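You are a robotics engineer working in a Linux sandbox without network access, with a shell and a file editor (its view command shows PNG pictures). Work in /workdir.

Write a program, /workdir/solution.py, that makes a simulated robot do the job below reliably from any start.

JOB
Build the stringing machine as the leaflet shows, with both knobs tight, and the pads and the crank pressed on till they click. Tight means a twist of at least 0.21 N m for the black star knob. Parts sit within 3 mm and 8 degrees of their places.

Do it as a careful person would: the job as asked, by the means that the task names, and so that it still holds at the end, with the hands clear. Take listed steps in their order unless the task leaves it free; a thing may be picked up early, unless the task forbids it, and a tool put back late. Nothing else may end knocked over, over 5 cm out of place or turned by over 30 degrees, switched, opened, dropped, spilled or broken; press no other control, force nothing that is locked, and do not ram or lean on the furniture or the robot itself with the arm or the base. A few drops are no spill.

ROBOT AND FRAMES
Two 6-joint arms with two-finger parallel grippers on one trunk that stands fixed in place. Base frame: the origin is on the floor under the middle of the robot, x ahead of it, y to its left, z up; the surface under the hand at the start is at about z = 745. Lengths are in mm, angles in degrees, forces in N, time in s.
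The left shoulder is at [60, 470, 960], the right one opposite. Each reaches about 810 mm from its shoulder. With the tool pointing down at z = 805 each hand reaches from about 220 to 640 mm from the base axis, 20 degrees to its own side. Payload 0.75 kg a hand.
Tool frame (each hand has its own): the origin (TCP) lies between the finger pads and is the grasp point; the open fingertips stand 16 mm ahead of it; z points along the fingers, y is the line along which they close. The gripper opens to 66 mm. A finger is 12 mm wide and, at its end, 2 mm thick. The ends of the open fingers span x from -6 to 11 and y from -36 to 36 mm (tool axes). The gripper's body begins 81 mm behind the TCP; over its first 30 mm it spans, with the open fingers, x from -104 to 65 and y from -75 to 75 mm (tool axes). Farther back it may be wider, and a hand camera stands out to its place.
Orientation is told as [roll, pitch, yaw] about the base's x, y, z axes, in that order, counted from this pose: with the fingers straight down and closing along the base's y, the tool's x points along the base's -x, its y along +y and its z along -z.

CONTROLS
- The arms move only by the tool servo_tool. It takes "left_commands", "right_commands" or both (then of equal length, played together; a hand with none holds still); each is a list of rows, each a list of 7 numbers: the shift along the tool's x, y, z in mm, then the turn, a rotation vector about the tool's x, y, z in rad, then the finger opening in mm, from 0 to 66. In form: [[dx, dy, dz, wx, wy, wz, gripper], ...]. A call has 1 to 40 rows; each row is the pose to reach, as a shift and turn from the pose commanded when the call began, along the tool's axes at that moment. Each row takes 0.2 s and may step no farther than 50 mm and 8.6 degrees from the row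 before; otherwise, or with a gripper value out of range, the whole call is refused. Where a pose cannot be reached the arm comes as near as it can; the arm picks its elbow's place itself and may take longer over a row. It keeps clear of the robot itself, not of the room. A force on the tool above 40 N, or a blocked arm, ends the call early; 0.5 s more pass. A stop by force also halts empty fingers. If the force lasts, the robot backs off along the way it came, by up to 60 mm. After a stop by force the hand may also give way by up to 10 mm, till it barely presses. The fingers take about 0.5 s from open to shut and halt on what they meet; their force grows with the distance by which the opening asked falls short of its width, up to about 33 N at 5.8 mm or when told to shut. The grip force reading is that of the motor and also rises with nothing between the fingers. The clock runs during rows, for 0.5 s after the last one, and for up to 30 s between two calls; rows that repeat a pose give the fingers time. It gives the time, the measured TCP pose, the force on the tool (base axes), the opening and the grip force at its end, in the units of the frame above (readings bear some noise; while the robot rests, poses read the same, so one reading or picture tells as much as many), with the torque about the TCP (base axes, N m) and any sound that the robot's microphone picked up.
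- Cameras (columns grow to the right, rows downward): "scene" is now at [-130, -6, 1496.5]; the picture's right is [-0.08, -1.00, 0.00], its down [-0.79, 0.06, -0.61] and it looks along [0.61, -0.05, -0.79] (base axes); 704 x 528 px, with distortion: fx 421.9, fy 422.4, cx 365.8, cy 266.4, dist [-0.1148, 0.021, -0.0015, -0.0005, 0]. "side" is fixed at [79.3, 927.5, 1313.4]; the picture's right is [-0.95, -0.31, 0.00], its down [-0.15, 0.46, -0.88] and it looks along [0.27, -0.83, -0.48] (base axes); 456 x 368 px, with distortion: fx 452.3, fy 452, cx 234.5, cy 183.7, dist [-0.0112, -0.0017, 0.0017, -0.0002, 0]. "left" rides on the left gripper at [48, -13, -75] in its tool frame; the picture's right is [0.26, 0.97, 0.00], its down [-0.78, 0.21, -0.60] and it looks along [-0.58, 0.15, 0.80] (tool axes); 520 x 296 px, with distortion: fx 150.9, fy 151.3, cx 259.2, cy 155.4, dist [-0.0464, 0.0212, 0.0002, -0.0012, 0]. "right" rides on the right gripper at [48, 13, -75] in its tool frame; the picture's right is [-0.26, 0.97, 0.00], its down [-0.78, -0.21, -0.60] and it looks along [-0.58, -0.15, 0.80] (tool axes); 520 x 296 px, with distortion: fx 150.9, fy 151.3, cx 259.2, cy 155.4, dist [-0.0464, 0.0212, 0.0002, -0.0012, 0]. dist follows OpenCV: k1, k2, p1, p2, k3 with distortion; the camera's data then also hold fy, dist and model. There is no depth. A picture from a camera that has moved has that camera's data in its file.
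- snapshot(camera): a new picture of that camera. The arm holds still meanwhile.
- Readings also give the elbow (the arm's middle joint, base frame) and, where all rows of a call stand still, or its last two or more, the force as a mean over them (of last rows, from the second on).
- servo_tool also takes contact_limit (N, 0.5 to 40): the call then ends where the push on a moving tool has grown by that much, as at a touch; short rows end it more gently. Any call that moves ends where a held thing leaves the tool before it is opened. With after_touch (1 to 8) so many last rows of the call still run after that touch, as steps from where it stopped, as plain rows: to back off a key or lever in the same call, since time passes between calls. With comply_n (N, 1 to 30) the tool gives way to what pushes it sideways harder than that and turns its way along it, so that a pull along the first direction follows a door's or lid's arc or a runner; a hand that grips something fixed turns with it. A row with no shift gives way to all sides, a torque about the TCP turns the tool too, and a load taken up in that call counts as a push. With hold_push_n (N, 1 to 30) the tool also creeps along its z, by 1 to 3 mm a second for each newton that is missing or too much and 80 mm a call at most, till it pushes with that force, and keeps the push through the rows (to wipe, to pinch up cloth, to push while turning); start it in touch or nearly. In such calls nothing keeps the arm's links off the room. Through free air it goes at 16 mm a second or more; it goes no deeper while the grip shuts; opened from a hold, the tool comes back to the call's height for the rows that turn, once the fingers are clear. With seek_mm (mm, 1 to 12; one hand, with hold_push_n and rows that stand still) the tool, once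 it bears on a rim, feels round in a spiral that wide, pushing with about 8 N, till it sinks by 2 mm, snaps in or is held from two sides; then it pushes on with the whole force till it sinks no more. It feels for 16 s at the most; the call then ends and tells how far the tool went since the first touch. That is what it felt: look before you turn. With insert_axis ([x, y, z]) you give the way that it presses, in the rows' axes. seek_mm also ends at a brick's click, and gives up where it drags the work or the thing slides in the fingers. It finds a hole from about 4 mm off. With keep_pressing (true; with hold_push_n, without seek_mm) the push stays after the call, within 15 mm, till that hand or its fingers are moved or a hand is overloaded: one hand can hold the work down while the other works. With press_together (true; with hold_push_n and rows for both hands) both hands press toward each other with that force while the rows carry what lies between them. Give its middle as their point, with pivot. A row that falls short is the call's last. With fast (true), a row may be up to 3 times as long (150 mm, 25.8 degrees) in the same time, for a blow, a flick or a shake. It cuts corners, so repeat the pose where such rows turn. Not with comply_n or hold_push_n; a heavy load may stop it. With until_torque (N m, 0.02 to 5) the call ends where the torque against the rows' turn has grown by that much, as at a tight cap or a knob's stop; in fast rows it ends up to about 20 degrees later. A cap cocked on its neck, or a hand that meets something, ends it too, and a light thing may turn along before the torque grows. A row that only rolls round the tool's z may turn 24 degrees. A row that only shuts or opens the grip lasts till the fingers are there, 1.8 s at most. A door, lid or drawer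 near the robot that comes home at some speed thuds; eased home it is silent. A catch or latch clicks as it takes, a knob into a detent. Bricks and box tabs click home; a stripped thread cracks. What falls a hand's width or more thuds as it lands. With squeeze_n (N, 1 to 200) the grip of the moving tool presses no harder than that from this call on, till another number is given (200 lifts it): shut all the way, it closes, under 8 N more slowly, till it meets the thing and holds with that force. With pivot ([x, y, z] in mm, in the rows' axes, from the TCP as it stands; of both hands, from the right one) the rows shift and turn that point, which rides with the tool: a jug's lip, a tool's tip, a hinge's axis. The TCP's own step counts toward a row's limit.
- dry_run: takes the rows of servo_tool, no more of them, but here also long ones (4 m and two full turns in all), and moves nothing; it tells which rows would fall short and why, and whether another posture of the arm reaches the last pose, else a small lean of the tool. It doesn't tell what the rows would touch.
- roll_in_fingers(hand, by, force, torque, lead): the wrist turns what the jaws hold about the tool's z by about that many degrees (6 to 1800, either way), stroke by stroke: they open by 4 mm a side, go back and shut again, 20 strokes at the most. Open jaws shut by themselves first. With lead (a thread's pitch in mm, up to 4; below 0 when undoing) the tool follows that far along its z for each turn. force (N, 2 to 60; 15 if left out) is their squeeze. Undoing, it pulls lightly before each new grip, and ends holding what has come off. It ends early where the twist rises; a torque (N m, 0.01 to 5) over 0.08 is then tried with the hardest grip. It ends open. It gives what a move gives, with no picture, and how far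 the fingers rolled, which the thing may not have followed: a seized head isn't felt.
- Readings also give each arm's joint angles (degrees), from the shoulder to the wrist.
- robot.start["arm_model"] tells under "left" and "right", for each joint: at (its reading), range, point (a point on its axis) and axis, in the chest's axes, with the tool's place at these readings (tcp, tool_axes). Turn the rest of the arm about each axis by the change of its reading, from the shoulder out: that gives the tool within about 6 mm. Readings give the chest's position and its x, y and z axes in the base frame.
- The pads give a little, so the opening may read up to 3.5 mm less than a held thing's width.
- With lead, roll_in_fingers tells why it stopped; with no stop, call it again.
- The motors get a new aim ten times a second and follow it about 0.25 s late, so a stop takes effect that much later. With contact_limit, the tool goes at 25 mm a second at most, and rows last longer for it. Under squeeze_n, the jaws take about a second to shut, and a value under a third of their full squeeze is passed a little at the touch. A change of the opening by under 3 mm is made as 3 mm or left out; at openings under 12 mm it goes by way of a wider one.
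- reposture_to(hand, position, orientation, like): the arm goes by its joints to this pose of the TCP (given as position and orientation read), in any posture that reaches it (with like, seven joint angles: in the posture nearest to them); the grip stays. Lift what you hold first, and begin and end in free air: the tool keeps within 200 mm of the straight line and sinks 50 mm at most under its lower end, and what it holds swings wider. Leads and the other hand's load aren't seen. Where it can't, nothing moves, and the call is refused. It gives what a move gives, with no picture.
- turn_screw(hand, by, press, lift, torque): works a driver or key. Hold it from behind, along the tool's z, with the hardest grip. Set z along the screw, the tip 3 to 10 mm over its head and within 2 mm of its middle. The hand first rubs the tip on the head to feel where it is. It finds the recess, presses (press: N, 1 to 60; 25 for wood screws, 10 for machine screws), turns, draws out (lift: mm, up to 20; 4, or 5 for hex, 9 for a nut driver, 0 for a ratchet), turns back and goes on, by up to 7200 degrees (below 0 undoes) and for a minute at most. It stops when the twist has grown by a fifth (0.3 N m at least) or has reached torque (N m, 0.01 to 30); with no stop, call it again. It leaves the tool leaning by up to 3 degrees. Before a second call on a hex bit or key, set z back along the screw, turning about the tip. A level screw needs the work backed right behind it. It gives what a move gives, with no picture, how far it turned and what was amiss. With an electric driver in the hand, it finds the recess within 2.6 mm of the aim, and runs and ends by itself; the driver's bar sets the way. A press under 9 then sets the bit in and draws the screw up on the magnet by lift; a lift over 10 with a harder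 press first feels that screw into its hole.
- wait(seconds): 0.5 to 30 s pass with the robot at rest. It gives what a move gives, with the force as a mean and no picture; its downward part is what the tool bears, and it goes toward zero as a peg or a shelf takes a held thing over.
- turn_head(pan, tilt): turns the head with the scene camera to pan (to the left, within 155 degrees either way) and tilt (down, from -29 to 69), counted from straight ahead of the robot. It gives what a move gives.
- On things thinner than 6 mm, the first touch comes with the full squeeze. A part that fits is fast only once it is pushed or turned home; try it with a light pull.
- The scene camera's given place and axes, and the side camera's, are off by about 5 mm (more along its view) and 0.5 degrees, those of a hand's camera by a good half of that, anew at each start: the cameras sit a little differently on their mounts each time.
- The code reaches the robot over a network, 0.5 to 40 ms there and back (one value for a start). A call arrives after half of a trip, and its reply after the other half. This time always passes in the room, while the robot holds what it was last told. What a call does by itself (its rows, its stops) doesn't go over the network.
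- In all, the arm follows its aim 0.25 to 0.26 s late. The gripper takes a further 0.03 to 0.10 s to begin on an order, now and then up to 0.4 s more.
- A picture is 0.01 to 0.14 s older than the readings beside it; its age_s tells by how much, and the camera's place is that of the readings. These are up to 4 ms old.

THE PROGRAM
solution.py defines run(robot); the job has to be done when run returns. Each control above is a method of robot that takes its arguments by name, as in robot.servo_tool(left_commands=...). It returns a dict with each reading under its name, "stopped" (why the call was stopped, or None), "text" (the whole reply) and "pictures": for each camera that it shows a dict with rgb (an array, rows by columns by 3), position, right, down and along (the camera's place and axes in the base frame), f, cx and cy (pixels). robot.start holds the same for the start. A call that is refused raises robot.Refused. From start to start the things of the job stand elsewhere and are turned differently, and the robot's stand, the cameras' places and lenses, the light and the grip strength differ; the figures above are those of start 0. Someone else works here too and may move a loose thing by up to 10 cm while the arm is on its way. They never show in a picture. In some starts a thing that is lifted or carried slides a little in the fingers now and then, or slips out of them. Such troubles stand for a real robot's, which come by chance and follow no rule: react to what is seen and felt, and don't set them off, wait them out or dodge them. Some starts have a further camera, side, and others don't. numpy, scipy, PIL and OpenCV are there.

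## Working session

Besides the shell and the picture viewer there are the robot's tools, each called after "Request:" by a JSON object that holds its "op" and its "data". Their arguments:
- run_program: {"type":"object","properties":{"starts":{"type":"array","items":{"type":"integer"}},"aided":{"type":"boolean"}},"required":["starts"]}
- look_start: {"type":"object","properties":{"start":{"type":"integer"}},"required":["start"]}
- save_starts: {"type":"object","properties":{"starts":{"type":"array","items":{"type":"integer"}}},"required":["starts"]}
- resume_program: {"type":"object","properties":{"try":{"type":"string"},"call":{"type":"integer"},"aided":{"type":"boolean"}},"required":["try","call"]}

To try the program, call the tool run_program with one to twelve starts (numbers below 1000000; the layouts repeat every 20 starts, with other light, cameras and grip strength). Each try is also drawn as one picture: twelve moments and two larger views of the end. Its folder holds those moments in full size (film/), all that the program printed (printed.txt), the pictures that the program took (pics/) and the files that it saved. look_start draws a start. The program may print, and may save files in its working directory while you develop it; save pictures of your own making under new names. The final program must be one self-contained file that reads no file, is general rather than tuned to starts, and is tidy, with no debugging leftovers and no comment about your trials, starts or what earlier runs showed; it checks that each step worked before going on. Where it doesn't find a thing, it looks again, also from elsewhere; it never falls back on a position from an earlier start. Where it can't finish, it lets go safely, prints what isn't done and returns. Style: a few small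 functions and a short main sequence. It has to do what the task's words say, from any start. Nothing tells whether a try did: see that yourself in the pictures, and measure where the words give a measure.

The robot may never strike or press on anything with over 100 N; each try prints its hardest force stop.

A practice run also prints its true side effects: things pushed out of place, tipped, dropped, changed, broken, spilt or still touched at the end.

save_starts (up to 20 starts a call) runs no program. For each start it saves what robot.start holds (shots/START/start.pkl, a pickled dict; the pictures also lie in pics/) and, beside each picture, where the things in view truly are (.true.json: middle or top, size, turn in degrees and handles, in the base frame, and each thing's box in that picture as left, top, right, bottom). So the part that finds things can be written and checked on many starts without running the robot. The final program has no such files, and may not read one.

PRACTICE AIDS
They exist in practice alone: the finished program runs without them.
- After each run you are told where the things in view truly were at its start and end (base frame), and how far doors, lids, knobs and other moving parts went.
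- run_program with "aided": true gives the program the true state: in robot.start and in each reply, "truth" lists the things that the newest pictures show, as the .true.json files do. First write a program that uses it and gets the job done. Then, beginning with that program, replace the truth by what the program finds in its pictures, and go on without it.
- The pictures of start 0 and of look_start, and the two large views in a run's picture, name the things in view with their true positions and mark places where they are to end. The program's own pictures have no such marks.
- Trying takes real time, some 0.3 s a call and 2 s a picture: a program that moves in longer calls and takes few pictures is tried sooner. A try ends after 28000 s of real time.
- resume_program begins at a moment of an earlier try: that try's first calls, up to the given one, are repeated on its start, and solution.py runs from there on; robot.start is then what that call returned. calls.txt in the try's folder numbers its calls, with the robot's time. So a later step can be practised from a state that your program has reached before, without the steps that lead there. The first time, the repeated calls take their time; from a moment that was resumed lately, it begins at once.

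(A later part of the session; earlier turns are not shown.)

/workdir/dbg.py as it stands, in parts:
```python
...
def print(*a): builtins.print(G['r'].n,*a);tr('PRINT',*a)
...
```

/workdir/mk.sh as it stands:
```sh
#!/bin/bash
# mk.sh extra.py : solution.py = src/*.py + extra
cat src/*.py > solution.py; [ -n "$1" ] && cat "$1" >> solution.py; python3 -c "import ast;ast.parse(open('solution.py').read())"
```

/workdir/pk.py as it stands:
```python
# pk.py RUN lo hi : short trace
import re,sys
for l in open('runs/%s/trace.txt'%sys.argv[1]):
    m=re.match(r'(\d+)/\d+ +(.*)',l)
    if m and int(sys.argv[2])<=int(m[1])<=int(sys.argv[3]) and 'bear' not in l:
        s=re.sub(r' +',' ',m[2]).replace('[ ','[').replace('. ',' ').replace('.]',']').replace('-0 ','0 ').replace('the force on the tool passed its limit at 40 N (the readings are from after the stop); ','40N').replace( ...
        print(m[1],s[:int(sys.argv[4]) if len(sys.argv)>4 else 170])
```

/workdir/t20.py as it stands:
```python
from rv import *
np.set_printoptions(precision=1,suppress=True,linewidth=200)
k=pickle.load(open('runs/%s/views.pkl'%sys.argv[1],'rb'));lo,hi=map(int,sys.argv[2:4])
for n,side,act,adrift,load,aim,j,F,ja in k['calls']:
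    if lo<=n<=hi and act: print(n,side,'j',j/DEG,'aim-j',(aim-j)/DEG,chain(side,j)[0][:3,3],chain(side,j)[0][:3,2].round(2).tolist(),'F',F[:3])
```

Request:
{"op": "run_program", "data": {"starts": [44,58,48,51,40,60,61,62,45,46], "aided": true}}

```text
start 44: the program ran to its end; ended at 3517 s after 1446 calls; force stops 0; side effects: none; picture: runs/042_start44/film.png
truly, at the start (base frame, mm): white bearing ring middle [370.0, 141.0, 757.0], turned -6.0 degrees; turntable bar middle [442.0, -166.0, 786.0], turned 75.0 degrees; yellow lock pin middle [500.0, 289.0, 775.0], turned 88.0 degrees; black tower middle [569.0, 318.0, 776.0], turned 107.0 degrees; support fork middle [656.0, 195.0, 765.0], turned 178.0 degrees; black tower middle [523.0, -568.0, 776.0], turned 86.0 degrees; support fork middle [683.0, -527.0, 765.0], turned -120.0 degrees; toothed wheel middle [427.0, -423.0, 759.0], turned 86.0 degrees; green string drum middle [522.0, -428.0, 771.0], turned 86.0 degrees; black star knob middle [458.0, 220.0, 765.0], turned 0.0 degrees; red side pad middle [383.0, 302.0, 764.0], turned 16.0 degrees; red side pad middle [415.0, 220.0, 764.0], turned 57.0 degrees; black star knob middle [484.0, -507.0, 765.0], turned 27.0 degrees; red side pad middle [387.0, -513.0, 764.0], turned -89.0 degrees; red side pad middle [391.0, -473.0, 764.0], turned -14.0 degrees; winding crank middle [440.0, -590.0, 762.0], turned 101.0 degrees
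truly, at the end (base frame, mm): white bearing ring middle [586.0, -75.0, 785.0], turned -55.0 degrees; turntable bar middle [585.0, -74.0, 832.0], turned 90.0 degrees; yellow lock pin middle [586.0, -135.0, 804.0], turned 162.0 degrees; black tower middle [585.0, 75.0, 827.0], turned -179.0 degrees; support fork middle [585.0, 67.0, 861.0], turned -89.0 degrees; black tower middle [586.0, -225.0, 827.0], turned 90.0 degrees; support fork middle [586.0, -216.0, 861.0], turned 90.0 degrees; toothed wheel middle [586.0, -311.0, 829.0], turned 101.0 degrees; green string drum middle [586.0, -311.0, 851.0], turned 109.0 degrees; black star knob middle [584.0, 76.0, 871.0], turned 63.0 degrees; red side pad middle [656.0, 35.0, 870.0], turned 115.0 degrees; red side pad middle [516.0, 32.0, 870.0], turned 144.0 degrees; black star knob middle [586.0, -224.0, 871.0], turned 67.0 degrees; red side pad middle [516.0, -183.0, 870.0], turned -85.0 degrees; red side pad middle [656.0, -182.0, 870.0], turned -141.0 degrees; winding crank middle [586.0, -336.0, 889.0], turned -89.0 degrees
609 trying again: the knob doesn't go on
1446 the stringing machine is built
calls 1446 robot 3517 s real 2363 s MB 456

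start 58: the program ran to its end; ended at 2737 s after 998 calls; force stops 0; side effects: none; picture: runs/042_start58/film.png
truly, at the start (base frame, mm): white bearing ring middle [463.0, 257.0, 760.0], turned 92.0 degrees; turntable bar middle [347.0, -5.0, 786.0], turned 78.0 degrees; yellow lock pin middle [487.0, 315.0, 775.0], turned -158.0 degrees; black tower middle [290.0, 237.0, 773.0], turned -43.0 degrees; support fork middle [661.0, 390.0, 761.0], turned -137.0 degrees; black tower middle [440.0, -474.0, 776.0], turned 169.0 degrees; support fork middle [541.0, -445.0, 765.0], turned -9.0 degrees; toothed wheel middle [338.0, -365.0, 759.0], turned 174.0 degrees; green string drum middle [414.0, -348.0, 771.0], turned 96.0 degrees; black star knob middle [475.0, 376.0, 765.0], turned -21.0 degrees; red side pad middle [402.0, 369.0, 764.0], turned -73.0 degrees; red side pad middle [365.0, 297.0, 764.0], turned 160.0 degrees; black star knob middle [430.0, -398.0, 765.0], turned 177.0 degrees; red side pad middle [305.0, -502.0, 764.0], turned 96.0 degrees; red side pad middle [273.0, -295.0, 755.0], turned -26.0 degrees; winding crank middle [364.0, -459.0, 774.0], turned -84.0 degrees
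truly, at the end (base frame, mm): white bearing ring middle [486.0, 25.0, 785.0], turned 24.0 degrees; turntable bar middle [487.0, 26.0, 832.0], turned 90.0 degrees; yellow lock pin middle [487.0, -35.0, 804.0], turned 124.0 degrees; black tower middle [487.0, 175.0, 827.0], turned 90.0 degrees; support fork middle [487.0, 167.0, 861.0], turned -90.0 degrees; black tower middle [486.0, -124.0, 827.0], turned 90.0 degrees; support fork middle [486.0, -115.0, 861.0], turned 90.0 degrees; toothed wheel middle [485.0, -212.0, 829.0], turned -176.0 degrees; green string drum middle [486.0, -211.0, 851.0], turned 114.0 degrees; black star knob middle [487.0, 176.0, 871.0], turned -57.0 degrees; red side pad middle [557.0, 134.0, 870.0], turned 59.0 degrees; red side pad middle [417.0, 133.0, 870.0], turned -98.0 degrees; black star knob middle [487.0, -124.0, 871.0], turned -56.0 degrees; red side pad middle [416.0, -82.0, 870.0], turned 34.0 degrees; red side pad middle [556.0, -82.0, 870.0], turned -169.0 degrees; winding crank middle [486.0, -236.0, 889.0], turned -90.0 degrees
262 trying again: the tower slipped out of the right hand
998 the stringing machine is built
calls 998 robot 2738 s real 1770 s MB 464

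start 48: the program ran to its end; ended at 2624 s after 988 calls; force stops 0; side effects: none; picture: runs/042_start48/film.png
truly, at the start (base frame, mm): white bearing ring middle [240.0, 342.0, 760.0], turned 173.0 degrees; turntable bar middle [268.0, -10.0, 786.0], turned -89.0 degrees; yellow lock pin middle [355.0, 286.0, 766.0], turned -125.0 degrees; black tower middle [389.0, 466.0, 776.0], turned 3.0 degrees; support fork middle [609.0, 403.0, 760.0], turned 149.0 degrees; black tower middle [390.0, -398.0, 776.0], turned 89.0 degrees; support fork middle [521.0, -298.0, 765.0], turned 94.0 degrees; toothed wheel middle [287.0, -257.0, 759.0], turned 89.0 degrees; green string drum middle [382.0, -259.0, 771.0], turned 89.0 degrees; black star knob middle [224.0, 427.0, 756.0], turned -140.0 degrees; red side pad middle [371.0, 382.0, 764.0], turned -158.0 degrees; red side pad middle [338.0, 382.0, 764.0], turned -97.0 degrees; black star knob middle [386.0, -330.0, 765.0], turned 89.0 degrees; red side pad middle [229.0, -280.0, 764.0], turned -165.0 degrees; red side pad middle [206.0, -429.0, 754.0], turned 114.0 degrees; winding crank middle [324.0, -326.0, 764.0], turned 9.0 degrees
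truly, at the end (base frame, mm): white bearing ring middle [436.0, 76.0, 785.0], turned -73.0 degrees; turntable bar middle [437.0, 76.0, 832.0], turned -90.0 degrees; yellow lock pin middle [436.0, 15.0, 804.0], turned 165.0 degrees; black tower middle [437.0, 225.0, 827.0], turned 0.0 degrees; support fork middle [437.0, 217.0, 861.0], turned -90.0 degrees; black tower middle [436.0, -74.0, 827.0], turned 1.0 degrees; support fork middle [437.0, -65.0, 861.0], turned 90.0 degrees; toothed wheel middle [435.0, -162.0, 829.0], turned 88.0 degrees; green string drum middle [436.0, -161.0, 851.0], turned 107.0 degrees; black star knob middle [437.0, 226.0, 871.0], turned -113.0 degrees; red side pad middle [507.0, 183.0, 870.0], turned -142.0 degrees; red side pad middle [367.0, 183.0, 870.0], turned 6.0 degrees; black star knob middle [436.0, -74.0, 871.0], turned 125.0 degrees; red side pad middle [506.0, -32.0, 870.0], turned 118.0 degrees; red side pad middle [366.0, -32.0, 870.0], turned -14.0 degrees; winding crank middle [436.0, -186.0, 889.0], turned -89.0 degrees
282 trying again: the fork slipped out of the right hand
988 the stringing machine is built
calls 988 robot 2624 s real 1714 s MB 431

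start 51: the program ran to its end; ended at 3207 s after 1285 calls; force stops 0; side effects: none; picture: runs/042_start51/film.png
truly, at the start (base frame, mm): white bearing ring middle [485.0, 331.0, 760.0], turned 151.0 degrees; turntable bar middle [381.0, 66.0, 786.0], turned -105.0 degrees; yellow lock pin middle [375.0, 353.0, 775.0], turned 135.0 degrees; black tower middle [448.0, 415.0, 776.0], turned -3.0 degrees; support fork middle [673.0, 414.0, 765.0], turned 120.0 degrees; black tower middle [491.0, -428.0, 776.0], turned 86.0 degrees; support fork middle [653.0, -374.0, 765.0], turned 64.0 degrees; toothed wheel middle [407.0, -308.0, 759.0], turned 84.0 degrees; green string drum middle [490.0, -289.0, 771.0], turned 86.0 degrees; black star knob middle [391.0, 274.0, 757.0], turned -92.0 degrees; red side pad middle [516.0, 426.0, 764.0], turned -162.0 degrees; red side pad middle [334.0, 443.0, 764.0], turned -30.0 degrees; black star knob middle [490.0, -360.0, 765.0], turned 86.0 degrees; red side pad middle [356.0, -421.0, 764.0], turned 86.0 degrees; red side pad middle [310.0, -279.0, 754.0], turned 83.0 degrees; winding crank middle [421.0, -390.0, 774.0], turned -94.0 degrees
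truly, at the end (base frame, mm): white bearing ring middle [537.0, 76.0, 785.0], turned -113.0 degrees; turntable bar middle [537.0, 75.0, 832.0], turned -90.0 degrees; yellow lock pin middle [537.0, 15.0, 804.0], turned -77.0 degrees; black tower middle [536.0, 225.0, 827.0], turned 1.0 degrees; support fork middle [536.0, 216.0, 861.0], turned -91.0 degrees; black tower middle [538.0, -74.0, 827.0], turned -91.0 degrees; support fork middle [538.0, -66.0, 861.0], turned 91.0 degrees; toothed wheel middle [537.0, -161.0, 829.0], turned -141.0 degrees; green string drum middle [536.0, -162.0, 851.0], turned 99.0 degrees; black star knob middle [536.0, 225.0, 871.0], turned -125.0 degrees; red side pad middle [466.0, 184.0, 870.0], turned 173.0 degrees; red side pad middle [606.0, 182.0, 870.0], turned -138.0 degrees; black star knob middle [537.0, -75.0, 871.0], turned 1.0 degrees; red side pad middle [467.0, -33.0, 870.0], turned 39.0 degrees; red side pad middle [607.0, -32.0, 870.0], turned -30.0 degrees; winding crank middle [536.0, -186.0, 889.0], turned -90.0 degrees
1112 trying again: the wheel doesn't go down
1285 the stringing machine is built
calls 1285 robot 3207 s real 2205 s MB 460

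start 40: the program ran to its end; ended at 2482 s after 968 calls; force stops 0; side effects: none; picture: runs/042_start40/film.png
truly, at the start (base frame, mm): white bearing ring middle [398.0, 371.0, 760.0], turned -71.0 degrees; turntable bar middle [269.0, -31.0, 786.0], turned 95.0 degrees; yellow lock pin middle [268.0, 383.0, 775.0], turned 95.0 degrees; black tower middle [405.0, 284.0, 776.0], turned 18.0 degrees; support fork middle [558.0, 400.0, 765.0], turned 74.0 degrees; black tower middle [396.0, -413.0, 776.0], turned 90.0 degrees; support fork middle [564.0, -386.0, 765.0], turned -140.0 degrees; toothed wheel middle [276.0, -266.0, 759.0], turned 161.0 degrees; green string drum middle [386.0, -274.0, 771.0], turned 90.0 degrees; black star knob middle [230.0, 297.0, 759.0], turned 100.0 degrees; red side pad middle [303.0, 334.0, 764.0], turned 141.0 degrees; red side pad middle [357.0, 455.0, 764.0], turned 106.0 degrees; black star knob middle [391.0, -345.0, 765.0], turned 90.0 degrees; red side pad middle [383.0, -464.0, 755.0], turned -12.0 degrees; red side pad middle [264.0, -373.0, 764.0], turned -9.0 degrees; winding crank middle [324.0, -379.0, 774.0], turned -90.0 degrees
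truly, at the end (base frame, mm): white bearing ring middle [436.0, 75.0, 785.0], turned -102.0 degrees; turntable bar middle [437.0, 76.0, 832.0], turned 90.0 degrees; yellow lock pin middle [436.0, 15.0, 804.0], turned -157.0 degrees; black tower middle [436.0, 226.0, 827.0], turned 1.0 degrees; support fork middle [437.0, 217.0, 861.0], turned -90.0 degrees; black tower middle [438.0, -74.0, 827.0], turned 0.0 degrees; support fork middle [438.0, -65.0, 861.0], turned 90.0 degrees; toothed wheel middle [436.0, -162.0, 829.0], turned 162.0 degrees; green string drum middle [435.0, -162.0, 851.0], turned 111.0 degrees; black star knob middle [436.0, 226.0, 871.0], turned -176.0 degrees; red side pad middle [367.0, 183.0, 870.0], turned 148.0 degrees; red side pad middle [507.0, 184.0, 870.0], turned 108.0 degrees; black star knob middle [437.0, -74.0, 871.0], turned 125.0 degrees; red side pad middle [367.0, -32.0, 870.0], turned -21.0 degrees; red side pad middle [507.0, -31.0, 870.0], turned -87.0 degrees; winding crank middle [436.0, -186.0, 889.0], turned -90.0 degrees
356 trying again: the knob is no longer where it was
968 the stringing machine is built
calls 968 robot 2482 s real 1793 s MB 436

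start 60: the program ran to its end; ended at 2607 s after 1006 calls; force stops 0; side effects: none; picture: runs/042_start60/film.png
truly, at the start (base frame, mm): white bearing ring middle [398.0, 371.0, 760.0], turned -71.0 degrees; turntable bar middle [269.0, -31.0, 786.0], turned 95.0 degrees; yellow lock pin middle [268.0, 383.0, 775.0], turned 95.0 degrees; black tower middle [405.0, 284.0, 776.0], turned 18.0 degrees; support fork middle [558.0, 400.0, 765.0], turned 74.0 degrees; black tower middle [396.0, -413.0, 776.0], turned 90.0 degrees; support fork middle [564.0, -386.0, 765.0], turned -140.0 degrees; toothed wheel middle [276.0, -266.0, 759.0], turned 161.0 degrees; green string drum middle [386.0, -274.0, 771.0], turned 90.0 degrees; black star knob middle [230.0, 297.0, 759.0], turned 100.0 degrees; red side pad middle [303.0, 334.0, 764.0], turned 141.0 degrees; red side pad middle [357.0, 455.0, 764.0], turned 106.0 degrees; black star knob middle [391.0, -345.0, 765.0], turned 90.0 degrees; red side pad middle [383.0, -464.0, 755.0], turned -12.0 degrees; red side pad middle [264.0, -373.0, 764.0], turned -9.0 degrees; winding crank middle [324.0, -379.0, 774.0], turned -90.0 degrees
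truly, at the end (base frame, mm): white bearing ring middle [437.0, 76.0, 785.0], turned -100.0 degrees; turntable bar middle [437.0, 76.0, 832.0], turned 90.0 degrees; yellow lock pin middle [436.0, 15.0, 804.0], turned -151.0 degrees; black tower middle [437.0, 226.0, 827.0], turned 0.0 degrees; support fork middle [437.0, 217.0, 861.0], turned -90.0 degrees; black tower middle [437.0, -74.0, 827.0], turned 0.0 degrees; support fork middle [437.0, -66.0, 861.0], turned 90.0 degrees; toothed wheel middle [436.0, -161.0, 829.0], turned 162.0 degrees; green string drum middle [436.0, -162.0, 851.0], turned 110.0 degrees; black star knob middle [437.0, 226.0, 871.0], turned 128.0 degrees; red side pad middle [367.0, 183.0, 870.0], turned 149.0 degrees; red side pad middle [507.0, 184.0, 870.0], turned 110.0 degrees; black star knob middle [437.0, -74.0, 871.0], turned 123.0 degrees; red side pad middle [367.0, -32.0, 870.0], turned -21.0 degrees; red side pad middle [507.0, -33.0, 870.0], turned -62.0 degrees; winding crank middle [436.0, -186.0, 889.0], turned -90.0 degrees
395 trying again: the knob is no longer where it was
1006 the stringing machine is built
calls 1006 robot 2607 s real 1782 s MB 428

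start 61: the program ran to its end; ended at 2964 s after 1097 calls; force stops 4, the hardest at 40 N; side effects: none; picture: runs/042_start61/film.png
truly, at the start (base frame, mm): white bearing ring middle [271.0, 392.0, 758.0], turned -53.0 degrees; turntable bar middle [339.0, 0.0, 786.0], turned 106.0 degrees; yellow lock pin middle [313.0, 297.0, 775.0], turned 96.0 degrees; black tower middle [435.0, 438.0, 773.0], turned 83.0 degrees; support fork middle [638.0, 312.0, 763.0], turned -84.0 degrees; black tower middle [421.0, -476.0, 776.0], turned -59.0 degrees; support fork middle [597.0, -343.0, 765.0], turned -100.0 degrees; toothed wheel middle [320.0, -325.0, 759.0], turned 44.0 degrees; green string drum middle [435.0, -320.0, 771.0], turned 89.0 degrees; black star knob middle [464.0, 329.0, 765.0], turned 161.0 degrees; red side pad middle [370.0, 296.0, 764.0], turned -42.0 degrees; red side pad middle [309.0, 215.0, 755.0], turned 140.0 degrees; black star knob middle [451.0, -393.0, 765.0], turned 89.0 degrees; red side pad middle [278.0, -507.0, 754.0], turned -39.0 degrees; red side pad middle [311.0, -422.0, 764.0], turned -17.0 degrees; winding crank middle [370.0, -424.0, 774.0], turned -91.0 degrees
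truly, at the end (base frame, mm): white bearing ring middle [487.0, 25.0, 785.0], turned 54.0 degrees; turntable bar middle [487.0, 25.0, 832.0], turned 89.0 degrees; yellow lock pin middle [486.0, -35.0, 804.0], turned -91.0 degrees; black tower middle [488.0, 175.0, 827.0], turned 90.0 degrees; support fork middle [488.0, 166.0, 861.0], turned -90.0 degrees; black tower middle [485.0, -125.0, 827.0], turned 180.0 degrees; support fork middle [485.0, -116.0, 861.0], turned 89.0 degrees; toothed wheel middle [486.0, -212.0, 829.0], turned 44.0 degrees; green string drum middle [486.0, -211.0, 851.0], turned 92.0 degrees; black star knob middle [488.0, 175.0, 871.0], turned -180.0 degrees; red side pad middle [558.0, 133.0, 870.0], turned -15.0 degrees; red side pad middle [418.0, 133.0, 870.0], turned 16.0 degrees; black star knob middle [485.0, -125.0, 871.0], turned -59.0 degrees; red side pad middle [416.0, -82.0, 870.0], turned -151.0 degrees; red side pad middle [556.0, -84.0, 870.0], turned 109.0 degrees; winding crank middle [486.0, -237.0, 889.0], turned -90.0 degrees
114 trying again: the left arm was stopped on its way
116 trying again: the left arm was stopped on its way
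118 trying again: the left arm was stopped on its way
120 trying again: the left arm was stopped on its way
408 trying again: the knob is no longer where it was
1097 the stringing machine is built
calls 1097 robot 2964 s real 1888 s MB 451

start 62: the program ran to its end; ended at 2785 s after 1029 calls; force stops 0; side effects: none; picture: runs/042_start62/film.png
truly, at the start (base frame, mm): white bearing ring middle [380.0, 423.0, 760.0], turned 2.0 degrees; turntable bar middle [311.0, -78.0, 786.0], turned -81.0 degrees; yellow lock pin middle [484.0, 374.0, 775.0], turned 153.0 degrees; black tower middle [297.0, 444.0, 773.0], turned -31.0 degrees; support fork middle [601.0, 345.0, 765.0], turned 80.0 degrees; black tower middle [481.0, -454.0, 776.0], turned -58.0 degrees; support fork middle [591.0, -459.0, 765.0], turned 177.0 degrees; toothed wheel middle [355.0, -313.0, 759.0], turned 88.0 degrees; green string drum middle [431.0, -311.0, 771.0], turned 91.0 degrees; black star knob middle [294.0, 293.0, 765.0], turned 140.0 degrees; red side pad middle [467.0, 323.0, 764.0], turned 30.0 degrees; red side pad middle [382.0, 336.0, 764.0], turned -53.0 degrees; black star knob middle [438.0, -382.0, 765.0], turned 91.0 degrees; red side pad middle [285.0, -304.0, 764.0], turned 8.0 degrees; red side pad middle [288.0, -514.0, 754.0], turned -2.0 degrees; winding crank middle [358.0, -483.0, 762.0], turned 78.0 degrees
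truly, at the end (base frame, mm): white bearing ring middle [487.0, 25.0, 785.0], turned 114.0 degrees; turntable bar middle [487.0, 25.0, 832.0], turned -90.0 degrees; yellow lock pin middle [486.0, -35.0, 804.0], turned -91.0 degrees; black tower middle [488.0, 175.0, 827.0], turned 90.0 degrees; support fork middle [488.0, 166.0, 861.0], turned -90.0 degrees; black tower middle [487.0, -125.0, 827.0], turned 179.0 degrees; support fork middle [487.0, -116.0, 861.0], turned 90.0 degrees; toothed wheel middle [486.0, -211.0, 829.0], turned 92.0 degrees; green string drum middle [486.0, -212.0, 851.0], turned 104.0 degrees; black star knob middle [487.0, 175.0, 871.0], turned 123.0 degrees; red side pad middle [417.0, 133.0, 870.0], turned 17.0 degrees; red side pad middle [557.0, 132.0, 870.0], turned -165.0 degrees; black star knob middle [486.0, -125.0, 871.0], turned -58.0 degrees; red side pad middle [556.0, -82.0, 870.0], turned -64.0 degrees; red side pad middle [416.0, -83.0, 870.0], turned 166.0 degrees; winding crank middle [486.0, -237.0, 889.0], turned -90.0 degrees
234 trying again: the tower is no longer where it was
1029 the stringing machine is built
calls 1029 robot 2785 s real 1864 s MB 444

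start 45: the program ran to its end; ended at 2712 s after 1073 calls; force stops 0; side effects: none; picture: runs/042_start45/film.png
truly, at the start (base frame, mm): white bearing ring middle [425.0, 144.0, 760.0], turned -97.0 degrees; turntable bar middle [279.0, -162.0, 786.0], turned -77.0 degrees; yellow lock pin middle [298.0, 225.0, 775.0], turned 64.0 degrees; black tower middle [380.0, 343.0, 773.0], turned 95.0 degrees; support fork middle [567.0, 290.0, 765.0], turned 79.0 degrees; black tower middle [399.0, -560.0, 776.0], turned 86.0 degrees; support fork middle [526.0, -590.0, 765.0], turned 121.0 degrees; toothed wheel middle [291.0, -420.0, 759.0], turned -58.0 degrees; green string drum middle [399.0, -420.0, 771.0], turned 86.0 degrees; black star knob middle [254.0, 135.0, 765.0], turned -110.0 degrees; red side pad middle [313.0, 139.0, 764.0], turned 57.0 degrees; red side pad middle [352.0, 235.0, 764.0], turned 111.0 degrees; black star knob middle [399.0, -491.0, 765.0], turned 86.0 degrees; red side pad middle [238.0, -577.0, 764.0], turned 117.0 degrees; red side pad middle [240.0, -508.0, 764.0], turned 176.0 degrees; winding crank middle [331.0, -583.0, 764.0], turned -20.0 degrees
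truly, at the end (base frame, mm): white bearing ring middle [436.0, -74.0, 785.0], turned -73.0 degrees; turntable bar middle [437.0, -74.0, 832.0], turned -90.0 degrees; yellow lock pin middle [437.0, -135.0, 804.0], turned -75.0 degrees; black tower middle [437.0, 76.0, 827.0], turned -90.0 degrees; support fork middle [437.0, 66.0, 861.0], turned -90.0 degrees; black tower middle [436.0, -224.0, 827.0], turned 0.0 degrees; support fork middle [436.0, -215.0, 861.0], turned 89.0 degrees; toothed wheel middle [436.0, -312.0, 829.0], turned -48.0 degrees; green string drum middle [436.0, -311.0, 851.0], turned 105.0 degrees; black star knob middle [437.0, 76.0, 871.0], turned -57.0 degrees; red side pad middle [367.0, 33.0, 870.0], turned -6.0 degrees; red side pad middle [507.0, 34.0, 870.0], turned -113.0 degrees; black star knob middle [437.0, -224.0, 871.0], turned -3.0 degrees; red side pad middle [367.0, -182.0, 870.0], turned 73.0 degrees; red side pad middle [507.0, -183.0, 870.0], turned 143.0 degrees; winding crank middle [436.0, -336.0, 889.0], turned -90.0 degrees
1073 the stringing machine is built
calls 1073 robot 2712 s real 1867 s MB 428

start 46: the program ran to its end; ended at 3312 s after 1333 calls; force stops 1, the hardest at 40 N; side effects: none; picture: runs/042_start46/film.png
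truly, at the start (base frame, mm): white bearing ring middle [293.0, 328.0, 759.0], turned -114.0 degrees; turntable bar middle [289.0, 34.0, 786.0], turned -87.0 degrees; yellow lock pin middle [391.0, 220.0, 766.0], turned -124.0 degrees; black tower middle [458.0, 420.0, 776.0], turned -94.0 degrees; support fork middle [587.0, 309.0, 765.0], turned 18.0 degrees; black tower middle [385.0, -422.0, 776.0], turned 11.0 degrees; support fork middle [576.0, -409.0, 765.0], turned 75.0 degrees; toothed wheel middle [347.0, -321.0, 759.0], turned 88.0 degrees; green string drum middle [442.0, -324.0, 771.0], turned 88.0 degrees; black star knob middle [425.0, 336.0, 765.0], turned 14.0 degrees; red side pad middle [296.0, 442.0, 754.0], turned -172.0 degrees; red side pad middle [326.0, 235.0, 764.0], turned 128.0 degrees; black star knob middle [453.0, -382.0, 765.0], turned -147.0 degrees; red side pad middle [305.0, -388.0, 764.0], turned 75.0 degrees; red side pad middle [252.0, -470.0, 754.0], turned -95.0 degrees; winding crank middle [314.0, -484.0, 761.0], turned -93.0 degrees
truly, at the end (base frame, mm): white bearing ring middle [487.0, 26.0, 785.0], turned 33.0 degrees; turntable bar middle [487.0, 26.0, 832.0], turned -90.0 degrees; yellow lock pin middle [487.0, -35.0, 804.0], turned -88.0 degrees; black tower middle [486.0, 175.0, 827.0], turned 0.0 degrees; support fork middle [486.0, 167.0, 861.0], turned -89.0 degrees; black tower middle [488.0, -125.0, 827.0], turned -89.0 degrees; support fork middle [487.0, -116.0, 861.0], turned 91.0 degrees; toothed wheel middle [486.0, -212.0, 829.0], turned 100.0 degrees; green string drum middle [486.0, -211.0, 851.0], turned 103.0 degrees; black star knob middle [486.0, 176.0, 871.0], turned 6.0 degrees;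 red side pad middle [556.0, 135.0, 870.0], turned -14.0 degrees; red side pad middle [416.0, 132.0, 870.0], turned 78.0 degrees; black star knob middle [488.0, -124.0, 871.0], turned -176.0 degrees; red side pad middle [557.0, -82.0, 870.0], turned -55.0 degrees; red side pad middle [417.0, -83.0, 870.0], turned -179.0 degrees; winding crank middle [486.0, -236.0, 889.0], turned -91.0 degrees
756 trying again: the pad is no longer where it was
1333 the stringing machine is built
calls 1333 robot 3312 s real 2330 s MB 449
```

```bash
cd /workdir; python3 pk.py 042_start61 95 175 150 | grep -v "every row" | head -40; python3 t20.py 042_start61 103 150 | cut -c1-170
```

```text
98 gauge ring 1.0 [0.7 0 0 0 0 0 ] m 0.73 T[0.8 -4 0.3] y60 t0
98 ===== bar
105 take bar left True merit 0.77 lean 20 open 66 gap 47.9 [327 10.1 785.9]
112 peck [0.3 0.3 0.5]/0 T[1.6 -3.9 -1 ] y120 t1 bar 0.0 lean 19 set [-0.4 0 ] end [0.8 -0.9] lv 24 1.0
114 > stop 3 (left hand): 40N
114 PRINT trying again: the left arm was stopped on its way
116 > stop 4 (left hand): 40N
116 PRINT trying again: the left arm was stopped on its way
118 > stop 4 (left hand): 40N
118 PRINT trying again: the left arm was stopped on its way
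120 > stop 4 (left hand): 40N
120 PRINT trying again: the left arm was stopped on its way
128 put [0.6 0 0.2]/1 T[1.5 -3.3 -0.4] y106 t1 bar 0.0 [327.1 10.1 744.9] [0 0 1]
135 inspect bar 0.72 True [327.7 11.6 786 ] [0 0 1] T[1 -3.2 0 ] y106 t0
143 take bar left True merit 0.79 lean 20 open 66 gap 47.9 [328.1 10.7 786 ]
150 peck [0.4 0.4 0 ]/1 T[0.9 -4.8 -0.6] y121 t0 bar 0.0 lean 19 set [-0.6 0.3] end [-0.6 -0.8] lv 24 -0.3
156 peck [0.4 0.4 -0.1]/0 T[0.2 -4.5 -0.4] y120 t1 bar 0.0 lean 19 set [0.3 -0.4] end [0 -0.4] lv 24 -7.1
157 lower True [0.1 -0.6 1.7 -0.1 0 -0.2] F[1.6 -1.2 -1.9]
163 gauge bar 2.1 [0 -0.5 0 0 0 29.7] m 0.76 T[0.3 -3.7 0.3] y120 t0
163 ===== pin
167 gauge bar 2.2 [-0.1 -0.4 0 0 0 29.9] m 0.68 T[0.2 -3.7 0.3] y120 t0
103 1 j [ 56.1  41.5  87.4  14.7  32.  -25.2] aim-j [ 0.3 -0.3 -0.4  0.   0.1 -0. ] [341.1   2.7 770.4] [0.08, -0.36, -0.93] F [ 0.7 -0.5  3.3]
104 1 j [ 56.2  41.6  87.3  14.3  32.  -25. ] aim-j [ 0.2 -0.4 -0.3  0.4  0.1 -0.2] [340.9   2.7 769.9] [0.08, -0.35, -0.93] F [-0.3  2.7  4.5]
105 1 j [ 56.2  35.5  86.1  12.5  39.2 -22.3] aim-j [ 0.3 -3.2 -1.6  0.2 -0.2 -0.2] [340.9   1.1 826.4] [0.07, -0.36, -0.93] F [  1.3  -1.1 -15.2]
106 1 j [ 43.3  46.3  58.4   9.9  55.8 -17.7] aim-j [-0.2 -1.3 -1.5 -0.  -0.5  0.4] [488.6  26.7 862.3] [0.15, -0.33, -0.93] F [-10.1   9.6  -4.4]
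108 1 j [ 43.3  47.1  59.5   9.9  54.5 -18. ] aim-j [-0.1 -1.2 -0.9  0.1 -0.2 -0.3] [487.1  28.5 848.4] [0.14, -0.33, -0.93] F [ 0.5 -0.1 -2.1]
109 1 j [ 43.6  47.5  59.5   9.8  54.1 -17.8] aim-j [ 0.2 -1.4 -0.7  0.6 -0.3 -0.6] [485.7  26.7 843.8] [0.14, -0.33, -0.93] F [-0.8  0.6 -1.9]
110 1 j [ 43.4  47.6  60.2  10.1  53.6 -18.4] aim-j [ 0.4 -1.6 -1.2  0.3  0.2 -0.2] [485.8  29.  840. ] [0.14, -0.33, -0.94] F [ 5.2 -4.3 -3.7]
111 1 j [ 43.5  47.5  59.3   9.8  54.5 -17.8] aim-j [ 0.3 -1.8 -0.6  0.4 -0.5 -0.6] [485.9  27.5 844.3] [0.14, -0.32, -0.94] F [ 4.3 -4.  -2.9]
112 1 j [ 43.5  47.9  59.8   9.9  53.1 -18.2] aim-j [ 0.3 -1.  -0.3  0.5 -1.1 -0.5] [487.1  26.7 839. ] [0.15, -0.33, -0.93] F [-0.2  1.   5.7]
113 1 j [ 43.5  47.8  57.3   9.8  56.8 -17.8] aim-j [ 0.3 -5.3 -1.3 -0.1 -0.5  0.2] [486.5  26.3 851.8] [0.13, -0.32, -0.94] F [ 12.9 -12.2 -19.5]
114 1 j [ 43.5  47.8  58.3   9.4  56.8 -17.6] aim-j [ 0.  -2.5 -1.2  0.2 -0.3  0. ] [483.6  29.7 845.6] [0.12, -0.3, -0.94] F [-5.1  4.9 -3.2]
116 1 j [ 43.5  47.6  58.6   9.2  59.3 -17.1] aim-j [ 0.  -2.5 -1.2  0.2 -0.2  0. ] [476.5  36.2 843.3] [0.09, -0.27, -0.96] F [-3.   2.4 -1.8]
118 1 j [ 43.6  47.1  58.8   9.4  61.6 -17.2] aim-j [ 0.  -2.5 -1.2  0.2 -0.2  0. ] [469.8  41.  844.8] [0.06, -0.25, -0.97] F [-12.2  10.8  -2.2]
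120 1 j [ 43.6  46.4  59.5   9.4  63.7 -17.1] aim-j [ 0.  -2.4 -1.2  0.2 -0.2  0. ] [462.4  45.9 846.8] [0.03, -0.23, -0.97] F [ 2.3 -1.  -2. ]
122 1 j [ 56.2  38.   87.1  13.2  36.8 -24. ] aim-j [ 0.2 -1.2 -0.8  0.2 -0.6  0.2] [338.2   4.5 800.2] [0.06, -0.34, -0.94] F [-1.1  3.6 -3.2]
124 1 j [ 56.2  39.4  86.1  12.8  36.2 -23.6] aim-j [ 0.3 -1.4 -1.2  0.1 -0.8  0.4] [341.5   1.9 792.8] [0.07, -0.34, -0.94] F [-6.6 11.1 -1.7]
125 1 j [ 56.1  39.8  86.6  13.4  35.3 -24.1] aim-j [ 0.5 -1.1 -0.4 -0.  -0.6  0.2] [341.7   3.7 787.1] [0.07, -0.34, -0.94] F [ 0.9 -1.1 -1.3]
126 1 j [ 56.1  41.7  87.   14.4  32.8 -25.2] aim-j [ 0.4 -0.7 -0.7 -0.4 -0.4  0.5] [341.2   3.3 769.9] [0.07, -0.35, -0.93] F [0.6 2.5 3.3]
127 1 j [ 56.1  41.7  87.   14.2  32.6 -24.8] aim-j [ 0.4 -0.7 -0.7 -0.2 -0.2  0.1] [341.6   2.9 770. ] [0.08, -0.35, -0.93] F [-1.4  4.9  1.6]
128 1 j [ 56.1  36.7  86.6  12.6  38.1 -22.8] aim-j [ 0.3 -2.1 -0.9 -0.   0.1  0.1] [340.9   3.8 813.1] [0.07, -0.35, -0.94] F [ 2.2 -1.  -6.3]
129 1 j [57.9 22.1 85.4  3.4 57.1 -0.7] aim-j [ 0.3 -2.1 -0.6  0.1  0.1  0.3] [321.2  34.4 933.1] [0.1, -0.25, -0.96] F [ 3.6 -2.8 -5.2]
131 1 j [ 38.6  57.8  31.6  36.  101.8  81.6] aim-j [-0.4 -1.1 -0.1  0.4 -0.   0. ] [415.8  39.2 914. ] [-0.51, -0.33, -0.79] F [ 2.7 -1.9  1.2]
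132 1 j [ 37.9  58.8  30.   36.8 103.3  84.2] aim-j [-0.4 -1.1 -0.1  0.5 -0.2  0. ] [418.1  43.1 914.2] [-0.53, -0.33, -0.78] F [-15.6  12.5  -1.4]
134 1 j [ 69.4  45.   46.5 -14.3  91.3 111.3] aim-j [ 0.4 -2.4  0.1 -0.4 -0.3  0.4] [298.1 -22.4 928.3] [0.21, 0.13, -0.97] F [ 2.3 -5.4 -2.4]
136 1 j [ 56.6  35.1  85.5  11.3  41.2 -18. ] aim-j [-0.6 -2.1 -0.   0.5 -0.3 -0.9] [337.4   2.1 830.5] [0.07, -0.34, -0.94] F [  6.  -11.2  -3.3]
137 1 j [ 56.   34.7  87.   12.7  39.4 -22.6] aim-j [-0.4 -2.  -0.3 -0.1 -0.  -0.3] [340.    5.3 828.9] [0.07, -0.35, -0.93] F [  6.6 -11.1  -4.1]
139 1 j [ 56.   38.   87.2  13.5  36.1 -24. ] aim-j [-0.4 -0.4 -0.1  0.2 -0.5 -0.3] [340.7   4.5 800.2] [0.07, -0.35, -0.93] F [ 0.1 -1.5  3.8]
140 1 j [ 56.   38.1  87.1  13.6  35.9 -24.2] aim-j [ 0.3 -0.6  0.1 -0.  -0.3 -0.1] [341.6   3.8 799.7] [0.07, -0.35, -0.93] F [-0.9  1.   3. ]
141 1 j [ 56.   41.7  87.2  15.   32.7 -26. ] aim-j [ 0.3 -0.7  0.1 -0.3 -0.7  0.4] [340.6   4.1 769.1] [0.07, -0.35, -0.93] F [-1.2  0.1  3.8]
142 1 j [ 56.   41.7  87.2  14.9  32.6 -26. ] aim-j [ 0.3 -0.7  0.2 -0.2 -0.5  0.4] [341.1   3.9 769.1] [0.07, -0.35, -0.93] F [0.  1.3 4.8]
143 1 j [ 55.9  35.6  86.   12.9  39.6 -23.5] aim-j [ 0.3 -3.5 -1.3  0.2 -0.3  0.1] [341.7   2.8 825.1] [0.07, -0.35, -0.93] F [  3.   -2.6 -14.9]
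144 1 j [ 43.3  46.4  58.2   9.4  56.3 -17.5] aim-j [-0.2 -1.5 -1.   0.2 -1.   0.2] [488.8  28.3 861.7] [0.15, -0.33, -0.93] F [-11.4  10.   -4.6]
146 1 j [ 43.3  47.4  58.9   9.2  55.2 -17.8] aim-j [-0.1 -1.6 -0.2  0.3 -0.6 -0.4] [488.   30.1 847.5] [0.14, -0.31, -0.94] F [ 0.6 -1.5 -1.5]
147 1 j [ 43.4  47.6  59.8   9.8  54.3 -18.3] aim-j [ 0.4 -1.5 -0.8  0.2 -0.3  0. ] [485.5  29.5 841.2] [0.14, -0.32, -0.94] F [-2.1  2.3 -3.3]
148 1 j [ 43.6  47.3  59.6   9.4  54.5 -17.7] aim-j [ 0.3 -1.4 -0.8  0.4 -0.3 -0.4] [485.2  28.5 845. ] [0.14, -0.32, -0.94] F [-4.8  4.3 -4. ]
149 1 j [ 43.6  47.9  60.1   9.7  53.3 -18.2] aim-j [ 0.3 -0.9 -0.5  0.3 -1.  -0.1] [485.3  27.4 837.6] [0.14, -0.32, -0.94] F [ 2.4 -0.4  6.8]
150 1 j [ 43.6  47.9  60.1   9.7  53.2 -18.2] aim-j [ 0.3 -0.5 -0.3  0.3 -1.5 -0.2] [485.3  27.4 837.5] [0.14, -0.32, -0.94] F [-2.1  4.3 10.2]
```

```bash
cd /workdir; cat > x1.py <<'E'

def run(robot):
    r=robot.start
    def show(r): print(r["left_position"],r["left_orientation"],r["left_joint angles"],r["left_contact_force"],r["left_finger_gap"],r["stopped"],r["t"])
    show(r)
    p0,o=np.array(r["left_position"]),list(r["left_orientation"])
    for up in (30,0,50,10,90):
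        r=robot.reposture_to(hand="left",position=(p0+[0,0,up]).tolist(),orientation=o,like=list(r["left_joint angles"]));show(r)
        print([l for l in r["text"].split("\n") if not l.startswith(("t:","left","right","chest","head"))])
        r=robot.wait(seconds=1);show(r)
E
./mk.sh x1.py
```

```text
(no output)
```

Request:
{"op": "resume_program", "data": {"try": "042_start61", "call": 113, "aided": true}}

```text
start 61: the program ran to its end; ended at 326 s after 10 calls; force stops 0; side effects: sm table is still touched; picture: runs/043_start61/film.png
truly, at the start (base frame, mm): white bearing ring middle [271.0, 392.0, 758.0], turned -53.0 degrees; turntable bar middle [339.0, 0.0, 786.0], turned 106.0 degrees; yellow lock pin middle [313.0, 297.0, 775.0], turned 96.0 degrees; black tower middle [435.0, 438.0, 773.0], turned 83.0 degrees; support fork middle [638.0, 312.0, 763.0], turned -84.0 degrees; black tower middle [421.0, -476.0, 776.0], turned -59.0 degrees; support fork middle [597.0, -343.0, 765.0], turned -100.0 degrees; toothed wheel middle [320.0, -325.0, 759.0], turned 44.0 degrees; green string drum middle [435.0, -320.0, 771.0], turned 89.0 degrees; black star knob middle [464.0, 329.0, 765.0], turned 161.0 degrees; red side pad middle [370.0, 296.0, 764.0], turned -42.0 degrees; red side pad middle [309.0, 215.0, 755.0], turned 140.0 degrees; black star knob middle [451.0, -393.0, 765.0], turned 89.0 degrees; red side pad middle [278.0, -507.0, 754.0], turned -39.0 degrees; red side pad middle [311.0, -422.0, 764.0], turned -17.0 degrees; winding crank middle [370.0, -424.0, 774.0], turned -91.0 degrees
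truly, at the end (base frame, mm): white bearing ring middle [486.0, 24.0, 785.0], turned 60.0 degrees; turntable bar middle [483.0, 27.0, 910.0], turned 120.0 degrees; yellow lock pin middle [313.0, 297.0, 775.0], turned 96.0 degrees; black tower middle [435.0, 438.0, 773.0], turned 83.0 degrees; support fork middle [638.0, 312.0, 763.0], turned -84.0 degrees; black tower middle [421.0, -476.0, 776.0], turned -59.0 degrees; support fork middle [597.0, -343.0, 765.0], turned -100.0 degrees; toothed wheel middle [320.0, -325.0, 759.0], turned 44.0 degrees; green string drum middle [435.0, -320.0, 771.0], turned 89.0 degrees; black star knob middle [464.0, 329.0, 765.0], turned 161.0 degrees; red side pad middle [370.0, 296.0, 764.0], turned -42.0 degrees; red side pad middle [309.0, 215.0, 755.0], turned 140.0 degrees; black star knob middle [451.0, -393.0, 765.0], turned 89.0 degrees; red side pad middle [278.0, -507.0, 754.0], turned -39.0 degrees; red side pad middle [311.0, -422.0, 764.0], turned -17.0 degrees; winding crank middle [370.0, -424.0, 774.0], turned -91.0 degrees
[486.5, 26.1, 851.7] [-3.9, -19.8, -56.5] [43.5, 47.9, 0.0, 57.2, 9.8, 56.9, -17.8] [12.6, -12.0, -20.0] 47.9 None 314.2
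[479.0, 32.8, 853.9] [-4.6, -16.5, -56.6] [43.5, 47.9, 0.0, 56.1, 9.3, 61.3, -17.3] [-12.4, 12.3, -6.3] 47.9 None 315.0
[]
[479.0, 32.8, 854.1] [-4.6, -16.4, -56.7] [43.5, 47.9, 0.0, 56.0, 9.3, 61.4, -17.3] [-12.1, 12.4, -7.4] 47.9 None 316.5
[483.6, 28.6, 840.1] [-4.2, -18.4, -56.4] [43.6, 48.8, 0.0, 57.4, 9.6, 57.1, -17.6] [1.9, -2.3, 0.7] 47.9 None 317.3
[]
[483.8, 28.3, 839.7] [-4.2, -18.5, -56.4] [43.6, 48.8, 0.0, 57.4, 9.7, 56.9, -17.6] [0.7, -1.1, 1.0] 47.9 None 318.8
[477.8, 34.2, 855.1] [-5.0, -14.8, -56.5] [43.5, 48.8, 0.0, 53.8, 9.1, 64.4, -16.7] [1.2, -1.4, -12.8] 47.9 None 319.7
[]
[478.2, 33.8, 856.2] [-5.0, -14.9, -56.5] [43.5, 48.7, 0.0, 53.7, 9.1, 64.5, -16.7] [0.6, -0.3, -13.1] 47.9 None 321.2
[481.5, 31.2, 842.1] [-4.3, -17.2, -56.5] [43.5, 48.8, 0.0, 56.8, 9.3, 58.9, -17.4] [2.5, -1.7, -3.0] 47.9 None 322.0
[]
[481.7, 31.0, 841.9] [-4.3, -17.4, -56.4] [43.5, 48.8, 0.0, 56.9, 9.4, 58.7, -17.4] [2.3, -1.9, -1.3] 47.9 None 323.5
[480.6, 32.3, 893.1] [-5.0, -14.7, -56.5] [43.5, 48.0, 0.0, 47.9, 8.6, 71.1, -15.6] [3.6, -2.5, -12.5] 47.9 None 324.5
[]
[480.7, 32.2, 893.8] [-5.0, -14.7, -56.5] [43.5, 47.9, 0.0, 47.9, 8.6, 71.2, -15.6] [6.3, -5.2, -11.7] 47.9 None 326.0
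```

```bash
cd /workdir; python3 pk.py 042_start44 480 680 150 | grep -v "every row" | head -40; python3 pk.py 042_start51 1050 1170 150 | grep -v "every row" | head -30; grep -B6 -A4 "40 N" runs/042_start46/trace.txt | grep -v "every row" | cut -c1-200
```

```text
489 peck [0.2 0.1 0.3]/0 T[4.8 -4.5 -0.1] y88 t1 bar -1.6 lean 30 set [-0.4 0 ] end [1.7 -1.2] lv 15 -1.5
500 peck [0.1 0.2 0.3]/0 T[5.2 -4.7 0.5] y89 t1 bar -1.7 lean 29 set [1 -0.5] end [2.6 0 ] lv 15 1.1
507 peck [0.2 0.1 -0.9]/0 T[5.6 -5.3 -0.5] y88 t3 bar -1.9 lean 30 set [0.3 -0.1] end [0.8 -0.5] lv 15 0.7
521 peck [0.3 0.1 -0.9]/0 T[5.3 -5.2 -0.5] y88 t4 bar -1.9 lean 30 set [0.2 0.1] end [4.2 -1 ] lv 15 -0.7
529 peck [0.2 0.1 -0.9]/0 T[5 -5.4 -1.1] y88 t4 bar -2.3 lean 30 set [0.3 0.3] end [1.7 0.1] lv 16 -0.6
537 peck [0.2 0.1 -0.9]/0 T[5.2 -5 -1.4] y88 t3 bar -2.3 lean 30 set [0.6 0.1] end [2.9 0.2] lv 15 -0.7
546 peck [0.3 0.2 -0.9]/0 T[5.5 -5.5 -0.6] y88 t3 bar -2.3 lean 30 set [-0.6 0 ] end [0.9 0.2] lv 15 -0.1
558 peck [0.1 0.1 -0.9]/0 T[5.1 -4.7 -1.4] y87 t4 bar -2.3 lean 30 set [-0.1 -0.2] end [1.1 -0.3] lv 15 0.3
565 peck [0.1 0.1 -1 ]/0 T[5.6 -4.7 -0.7] y88 t4 bar -2.4 lean 30 set [0.1 -0.4] end [1.7 -0.1] lv 16 -0.9
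573 peck [0.2 0.1 -0.9]/0 T[5.6 -5.3 -1 ] y87 t4 bar -2.3 lean 30 set [0.3 -0.2] end [3 -0.3] lv 16 -0.7
586 peck [0.2 0.1 -0.9]/0 T[5.1 -5.5 -0.4] y88 t4 bar -2.4 lean 30 set [-0.3 0.5] end [3.8 -1.4] lv 16 -0.8
600 peck [0.1 0 -0.9]/0 T[5.5 -5.4 -1.6] y88 t3 bar -2.4 lean 30 set [-0.7 0.9] end [0.4 0.3] lv 16 0.6
608 peck [0.2 0.1 -0.9]/0 T[5.6 -5.5 -1 ] y88 t4 bar -2.3 lean 30 set [0.6 -0.1] end [4.6 -1.8] lv 16 -1.3
609 PRINT trying again: the knob doesn't go on
622 put [0.1 -0.1 -0.9]/0 T[2.8 -3.6 -1.5] y29 t4 bar -3.5 [422.2 37.5 745 ] [0 0 1]
626 gauge fork 0.5 [-0.2 0 0 0 0 1 ] m 0.61 T[2.3 -2.6 0.3] y-91 t0
633 inspect knob 0.59 True [423.1 33.2 756 ] [0 0 1] T[2.4 -1.2 0 ] y31 t0
650 take knob left True merit 0.59 lean 30 open 46 gap 26.6 [423 34.5 756 ]
656 feel [0.4 -0.1 -0.2]/1 T[3.6 -4.4 -0.3] y88 t0 bar -1.1 lean 30 set [-0.3 0.7] end [1.4 -0.3] lv 14 -0.1
671 peck [0.5 0 -0.3]/1 T[3.3 -3.6 0.7] y89 t0 bar -1.0 lean 30 set [0.4 0 ] end [3.5 -1.8] lv 13 -0.3
1056 peck [0.1 0.3 0.1]/0 T[1.6 -5.3 1.5] y171 t1 bar -2.0 lean 0 set [-0.3 0 ] end [-0.5 -1.6] lv 12 -9.2
1057 lower True [-0.4 -0.9 3.1 0.1 0.4 0.1] F[4.3 -2.4 10.6]
1060 > heard: snap
1061 press True F[-5.8 5.3 4.2]
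1071 gauge pad 0.7 [0.6 0.2 0 0 0 0 ] m 0.61 T[-0.2 -6 1.1] y172 t0
1071 ===== wheel
1079 take wheel right True merit 0.70 lean 9 open 66 gap 55.2 [416.7 -304.6 759.1]
1087 peck [0 -0.1 -1 ]/0 T[-3.4 -6.4 1.4] y-127 t0 bar -1.3 lean 10 set [0.5 -0.3] end [2.5 -1.3] lv 53 -5.4
1089 > the right : [0.8, 0.4, -1.6] stop 3 (right hand): sank; 
1089 lower False [1.8 -0.7 43.1 -0.7 0.5 -0.1] F[4.5 3.9 2.2]
1097 peck [-0.1 -0.3 1.4]/0 T[-4.3 -5.9 0.4] y-130 t28 bar -1.3 lean 10 set [-0.5 -0.7] end [1.2 -0.9] lv 54 -4.5
1099 > the right : [-0.9, -0.3, -1.6] stop 3 (right hand): sank; 
1099 lower False [0.1 -1 43.8 1.6 -2.3 -0.4] F[9 6.7 3.1]
1109 peck [-0.1 -0.3 0.2]/0 T[-3.3 -6.1 1.8] y-132 t21 bar -1.3 lean 10 set [0.1 0.2] end [0.4 -0.8] lv 54 -6.1
1111 > the right : [0.1, 0.5, -1.8]
1111 lower False [0.9 0 41 -1.5 -0.2 -1.2] F[-14 -14.7 3.3]
1112 PRINT trying again: the wheel doesn't go down
1121 put [0.5 0.1 0.3]/0 T[-5.2 -4.2 2.8] y75 t15 bar 0.0 [399.9 -281.5 754 ] [0 0 1]
1127 inspect wheel 0.60 True [402.2 -279.8 759.1] [0 0 1] T[-6.4 -4.5 -0.1] y74 t0
1134 take wheel right True merit 0.66 lean 10 open 66 gap 54.7 [402.2 -279.9 759.1]
1140 peck [-0.1 -0.1 -1.1]/0 T[-2.9 -6.3 0.6] y-141 t1 bar -1.2 lean 9 set [0 -0.5] end [-1.3 -0.2] lv 53 -10.1
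1142 lower True [-0.7 -0.1 -1.5 -0.4 0.5 -0.3] F[2.2 0.7 5.4]
1148 gauge wheel 1.0 [-0.2 0.3 0 0 0 -0.1] m 0.61 T[-3.7 -6.6 -0.8] y-141 t0
1148 ===== drum
1155 take drum right True merit 0.71 lean 9 open 62 gap 42.4 [498.5 -284 771 ]
1168 peck [0.3 0.4 0.4]/0 T[-4.2 -7.1 0.1] y99 t0 bar -0.9 lean 9 set [-0.4 -0.1] end [-0.9 0.3] lv 44 -9.1
1170 lower True [-0.2 0.2 -0.7 -0.4 0.3 0.2] F[6.2 3.8 6.6]
127/335 take bar left True merit 0.75 lean 20 open 66 gap 47.9 [296.5  36.4 786. ]
139/360   settle failed [-1.4 -3.6  5.1 -0.2 -0.2 -0.4]
139/360   peck moved [-0.   0.5  0. ]/0 T[-4.9 -1.7 -0.5] y-59 t0 bar 0.0 lean 20 set [-1.4 -3.6] end [-1.4 -3.6] lv 24 None
143/364    > stop 4 (left hand): the force on the tool passed its limit at 40 N (the readings are from after the stop); 
150/376   peck moved [-0.1  0.5  0.1]/0 T[-4.5 -1.6 -0.2] y-60 t0 bar 0.0 lean 20 set [-0.6  0.3] end [-0.5  0.5] lv 24 -9.6
151/378  lower True [ 0.7 -0.6  1.   0.   0.1 -0.2] F[ 5.5 -4.7  3.6]
158/393 gauge bar 1.9 [ 0.7 -0.1  0.   0.   0.  29.4] m 0.67 T[-5.1 -1.3  0.3] y-60 t0
158/393 ===== pin
```

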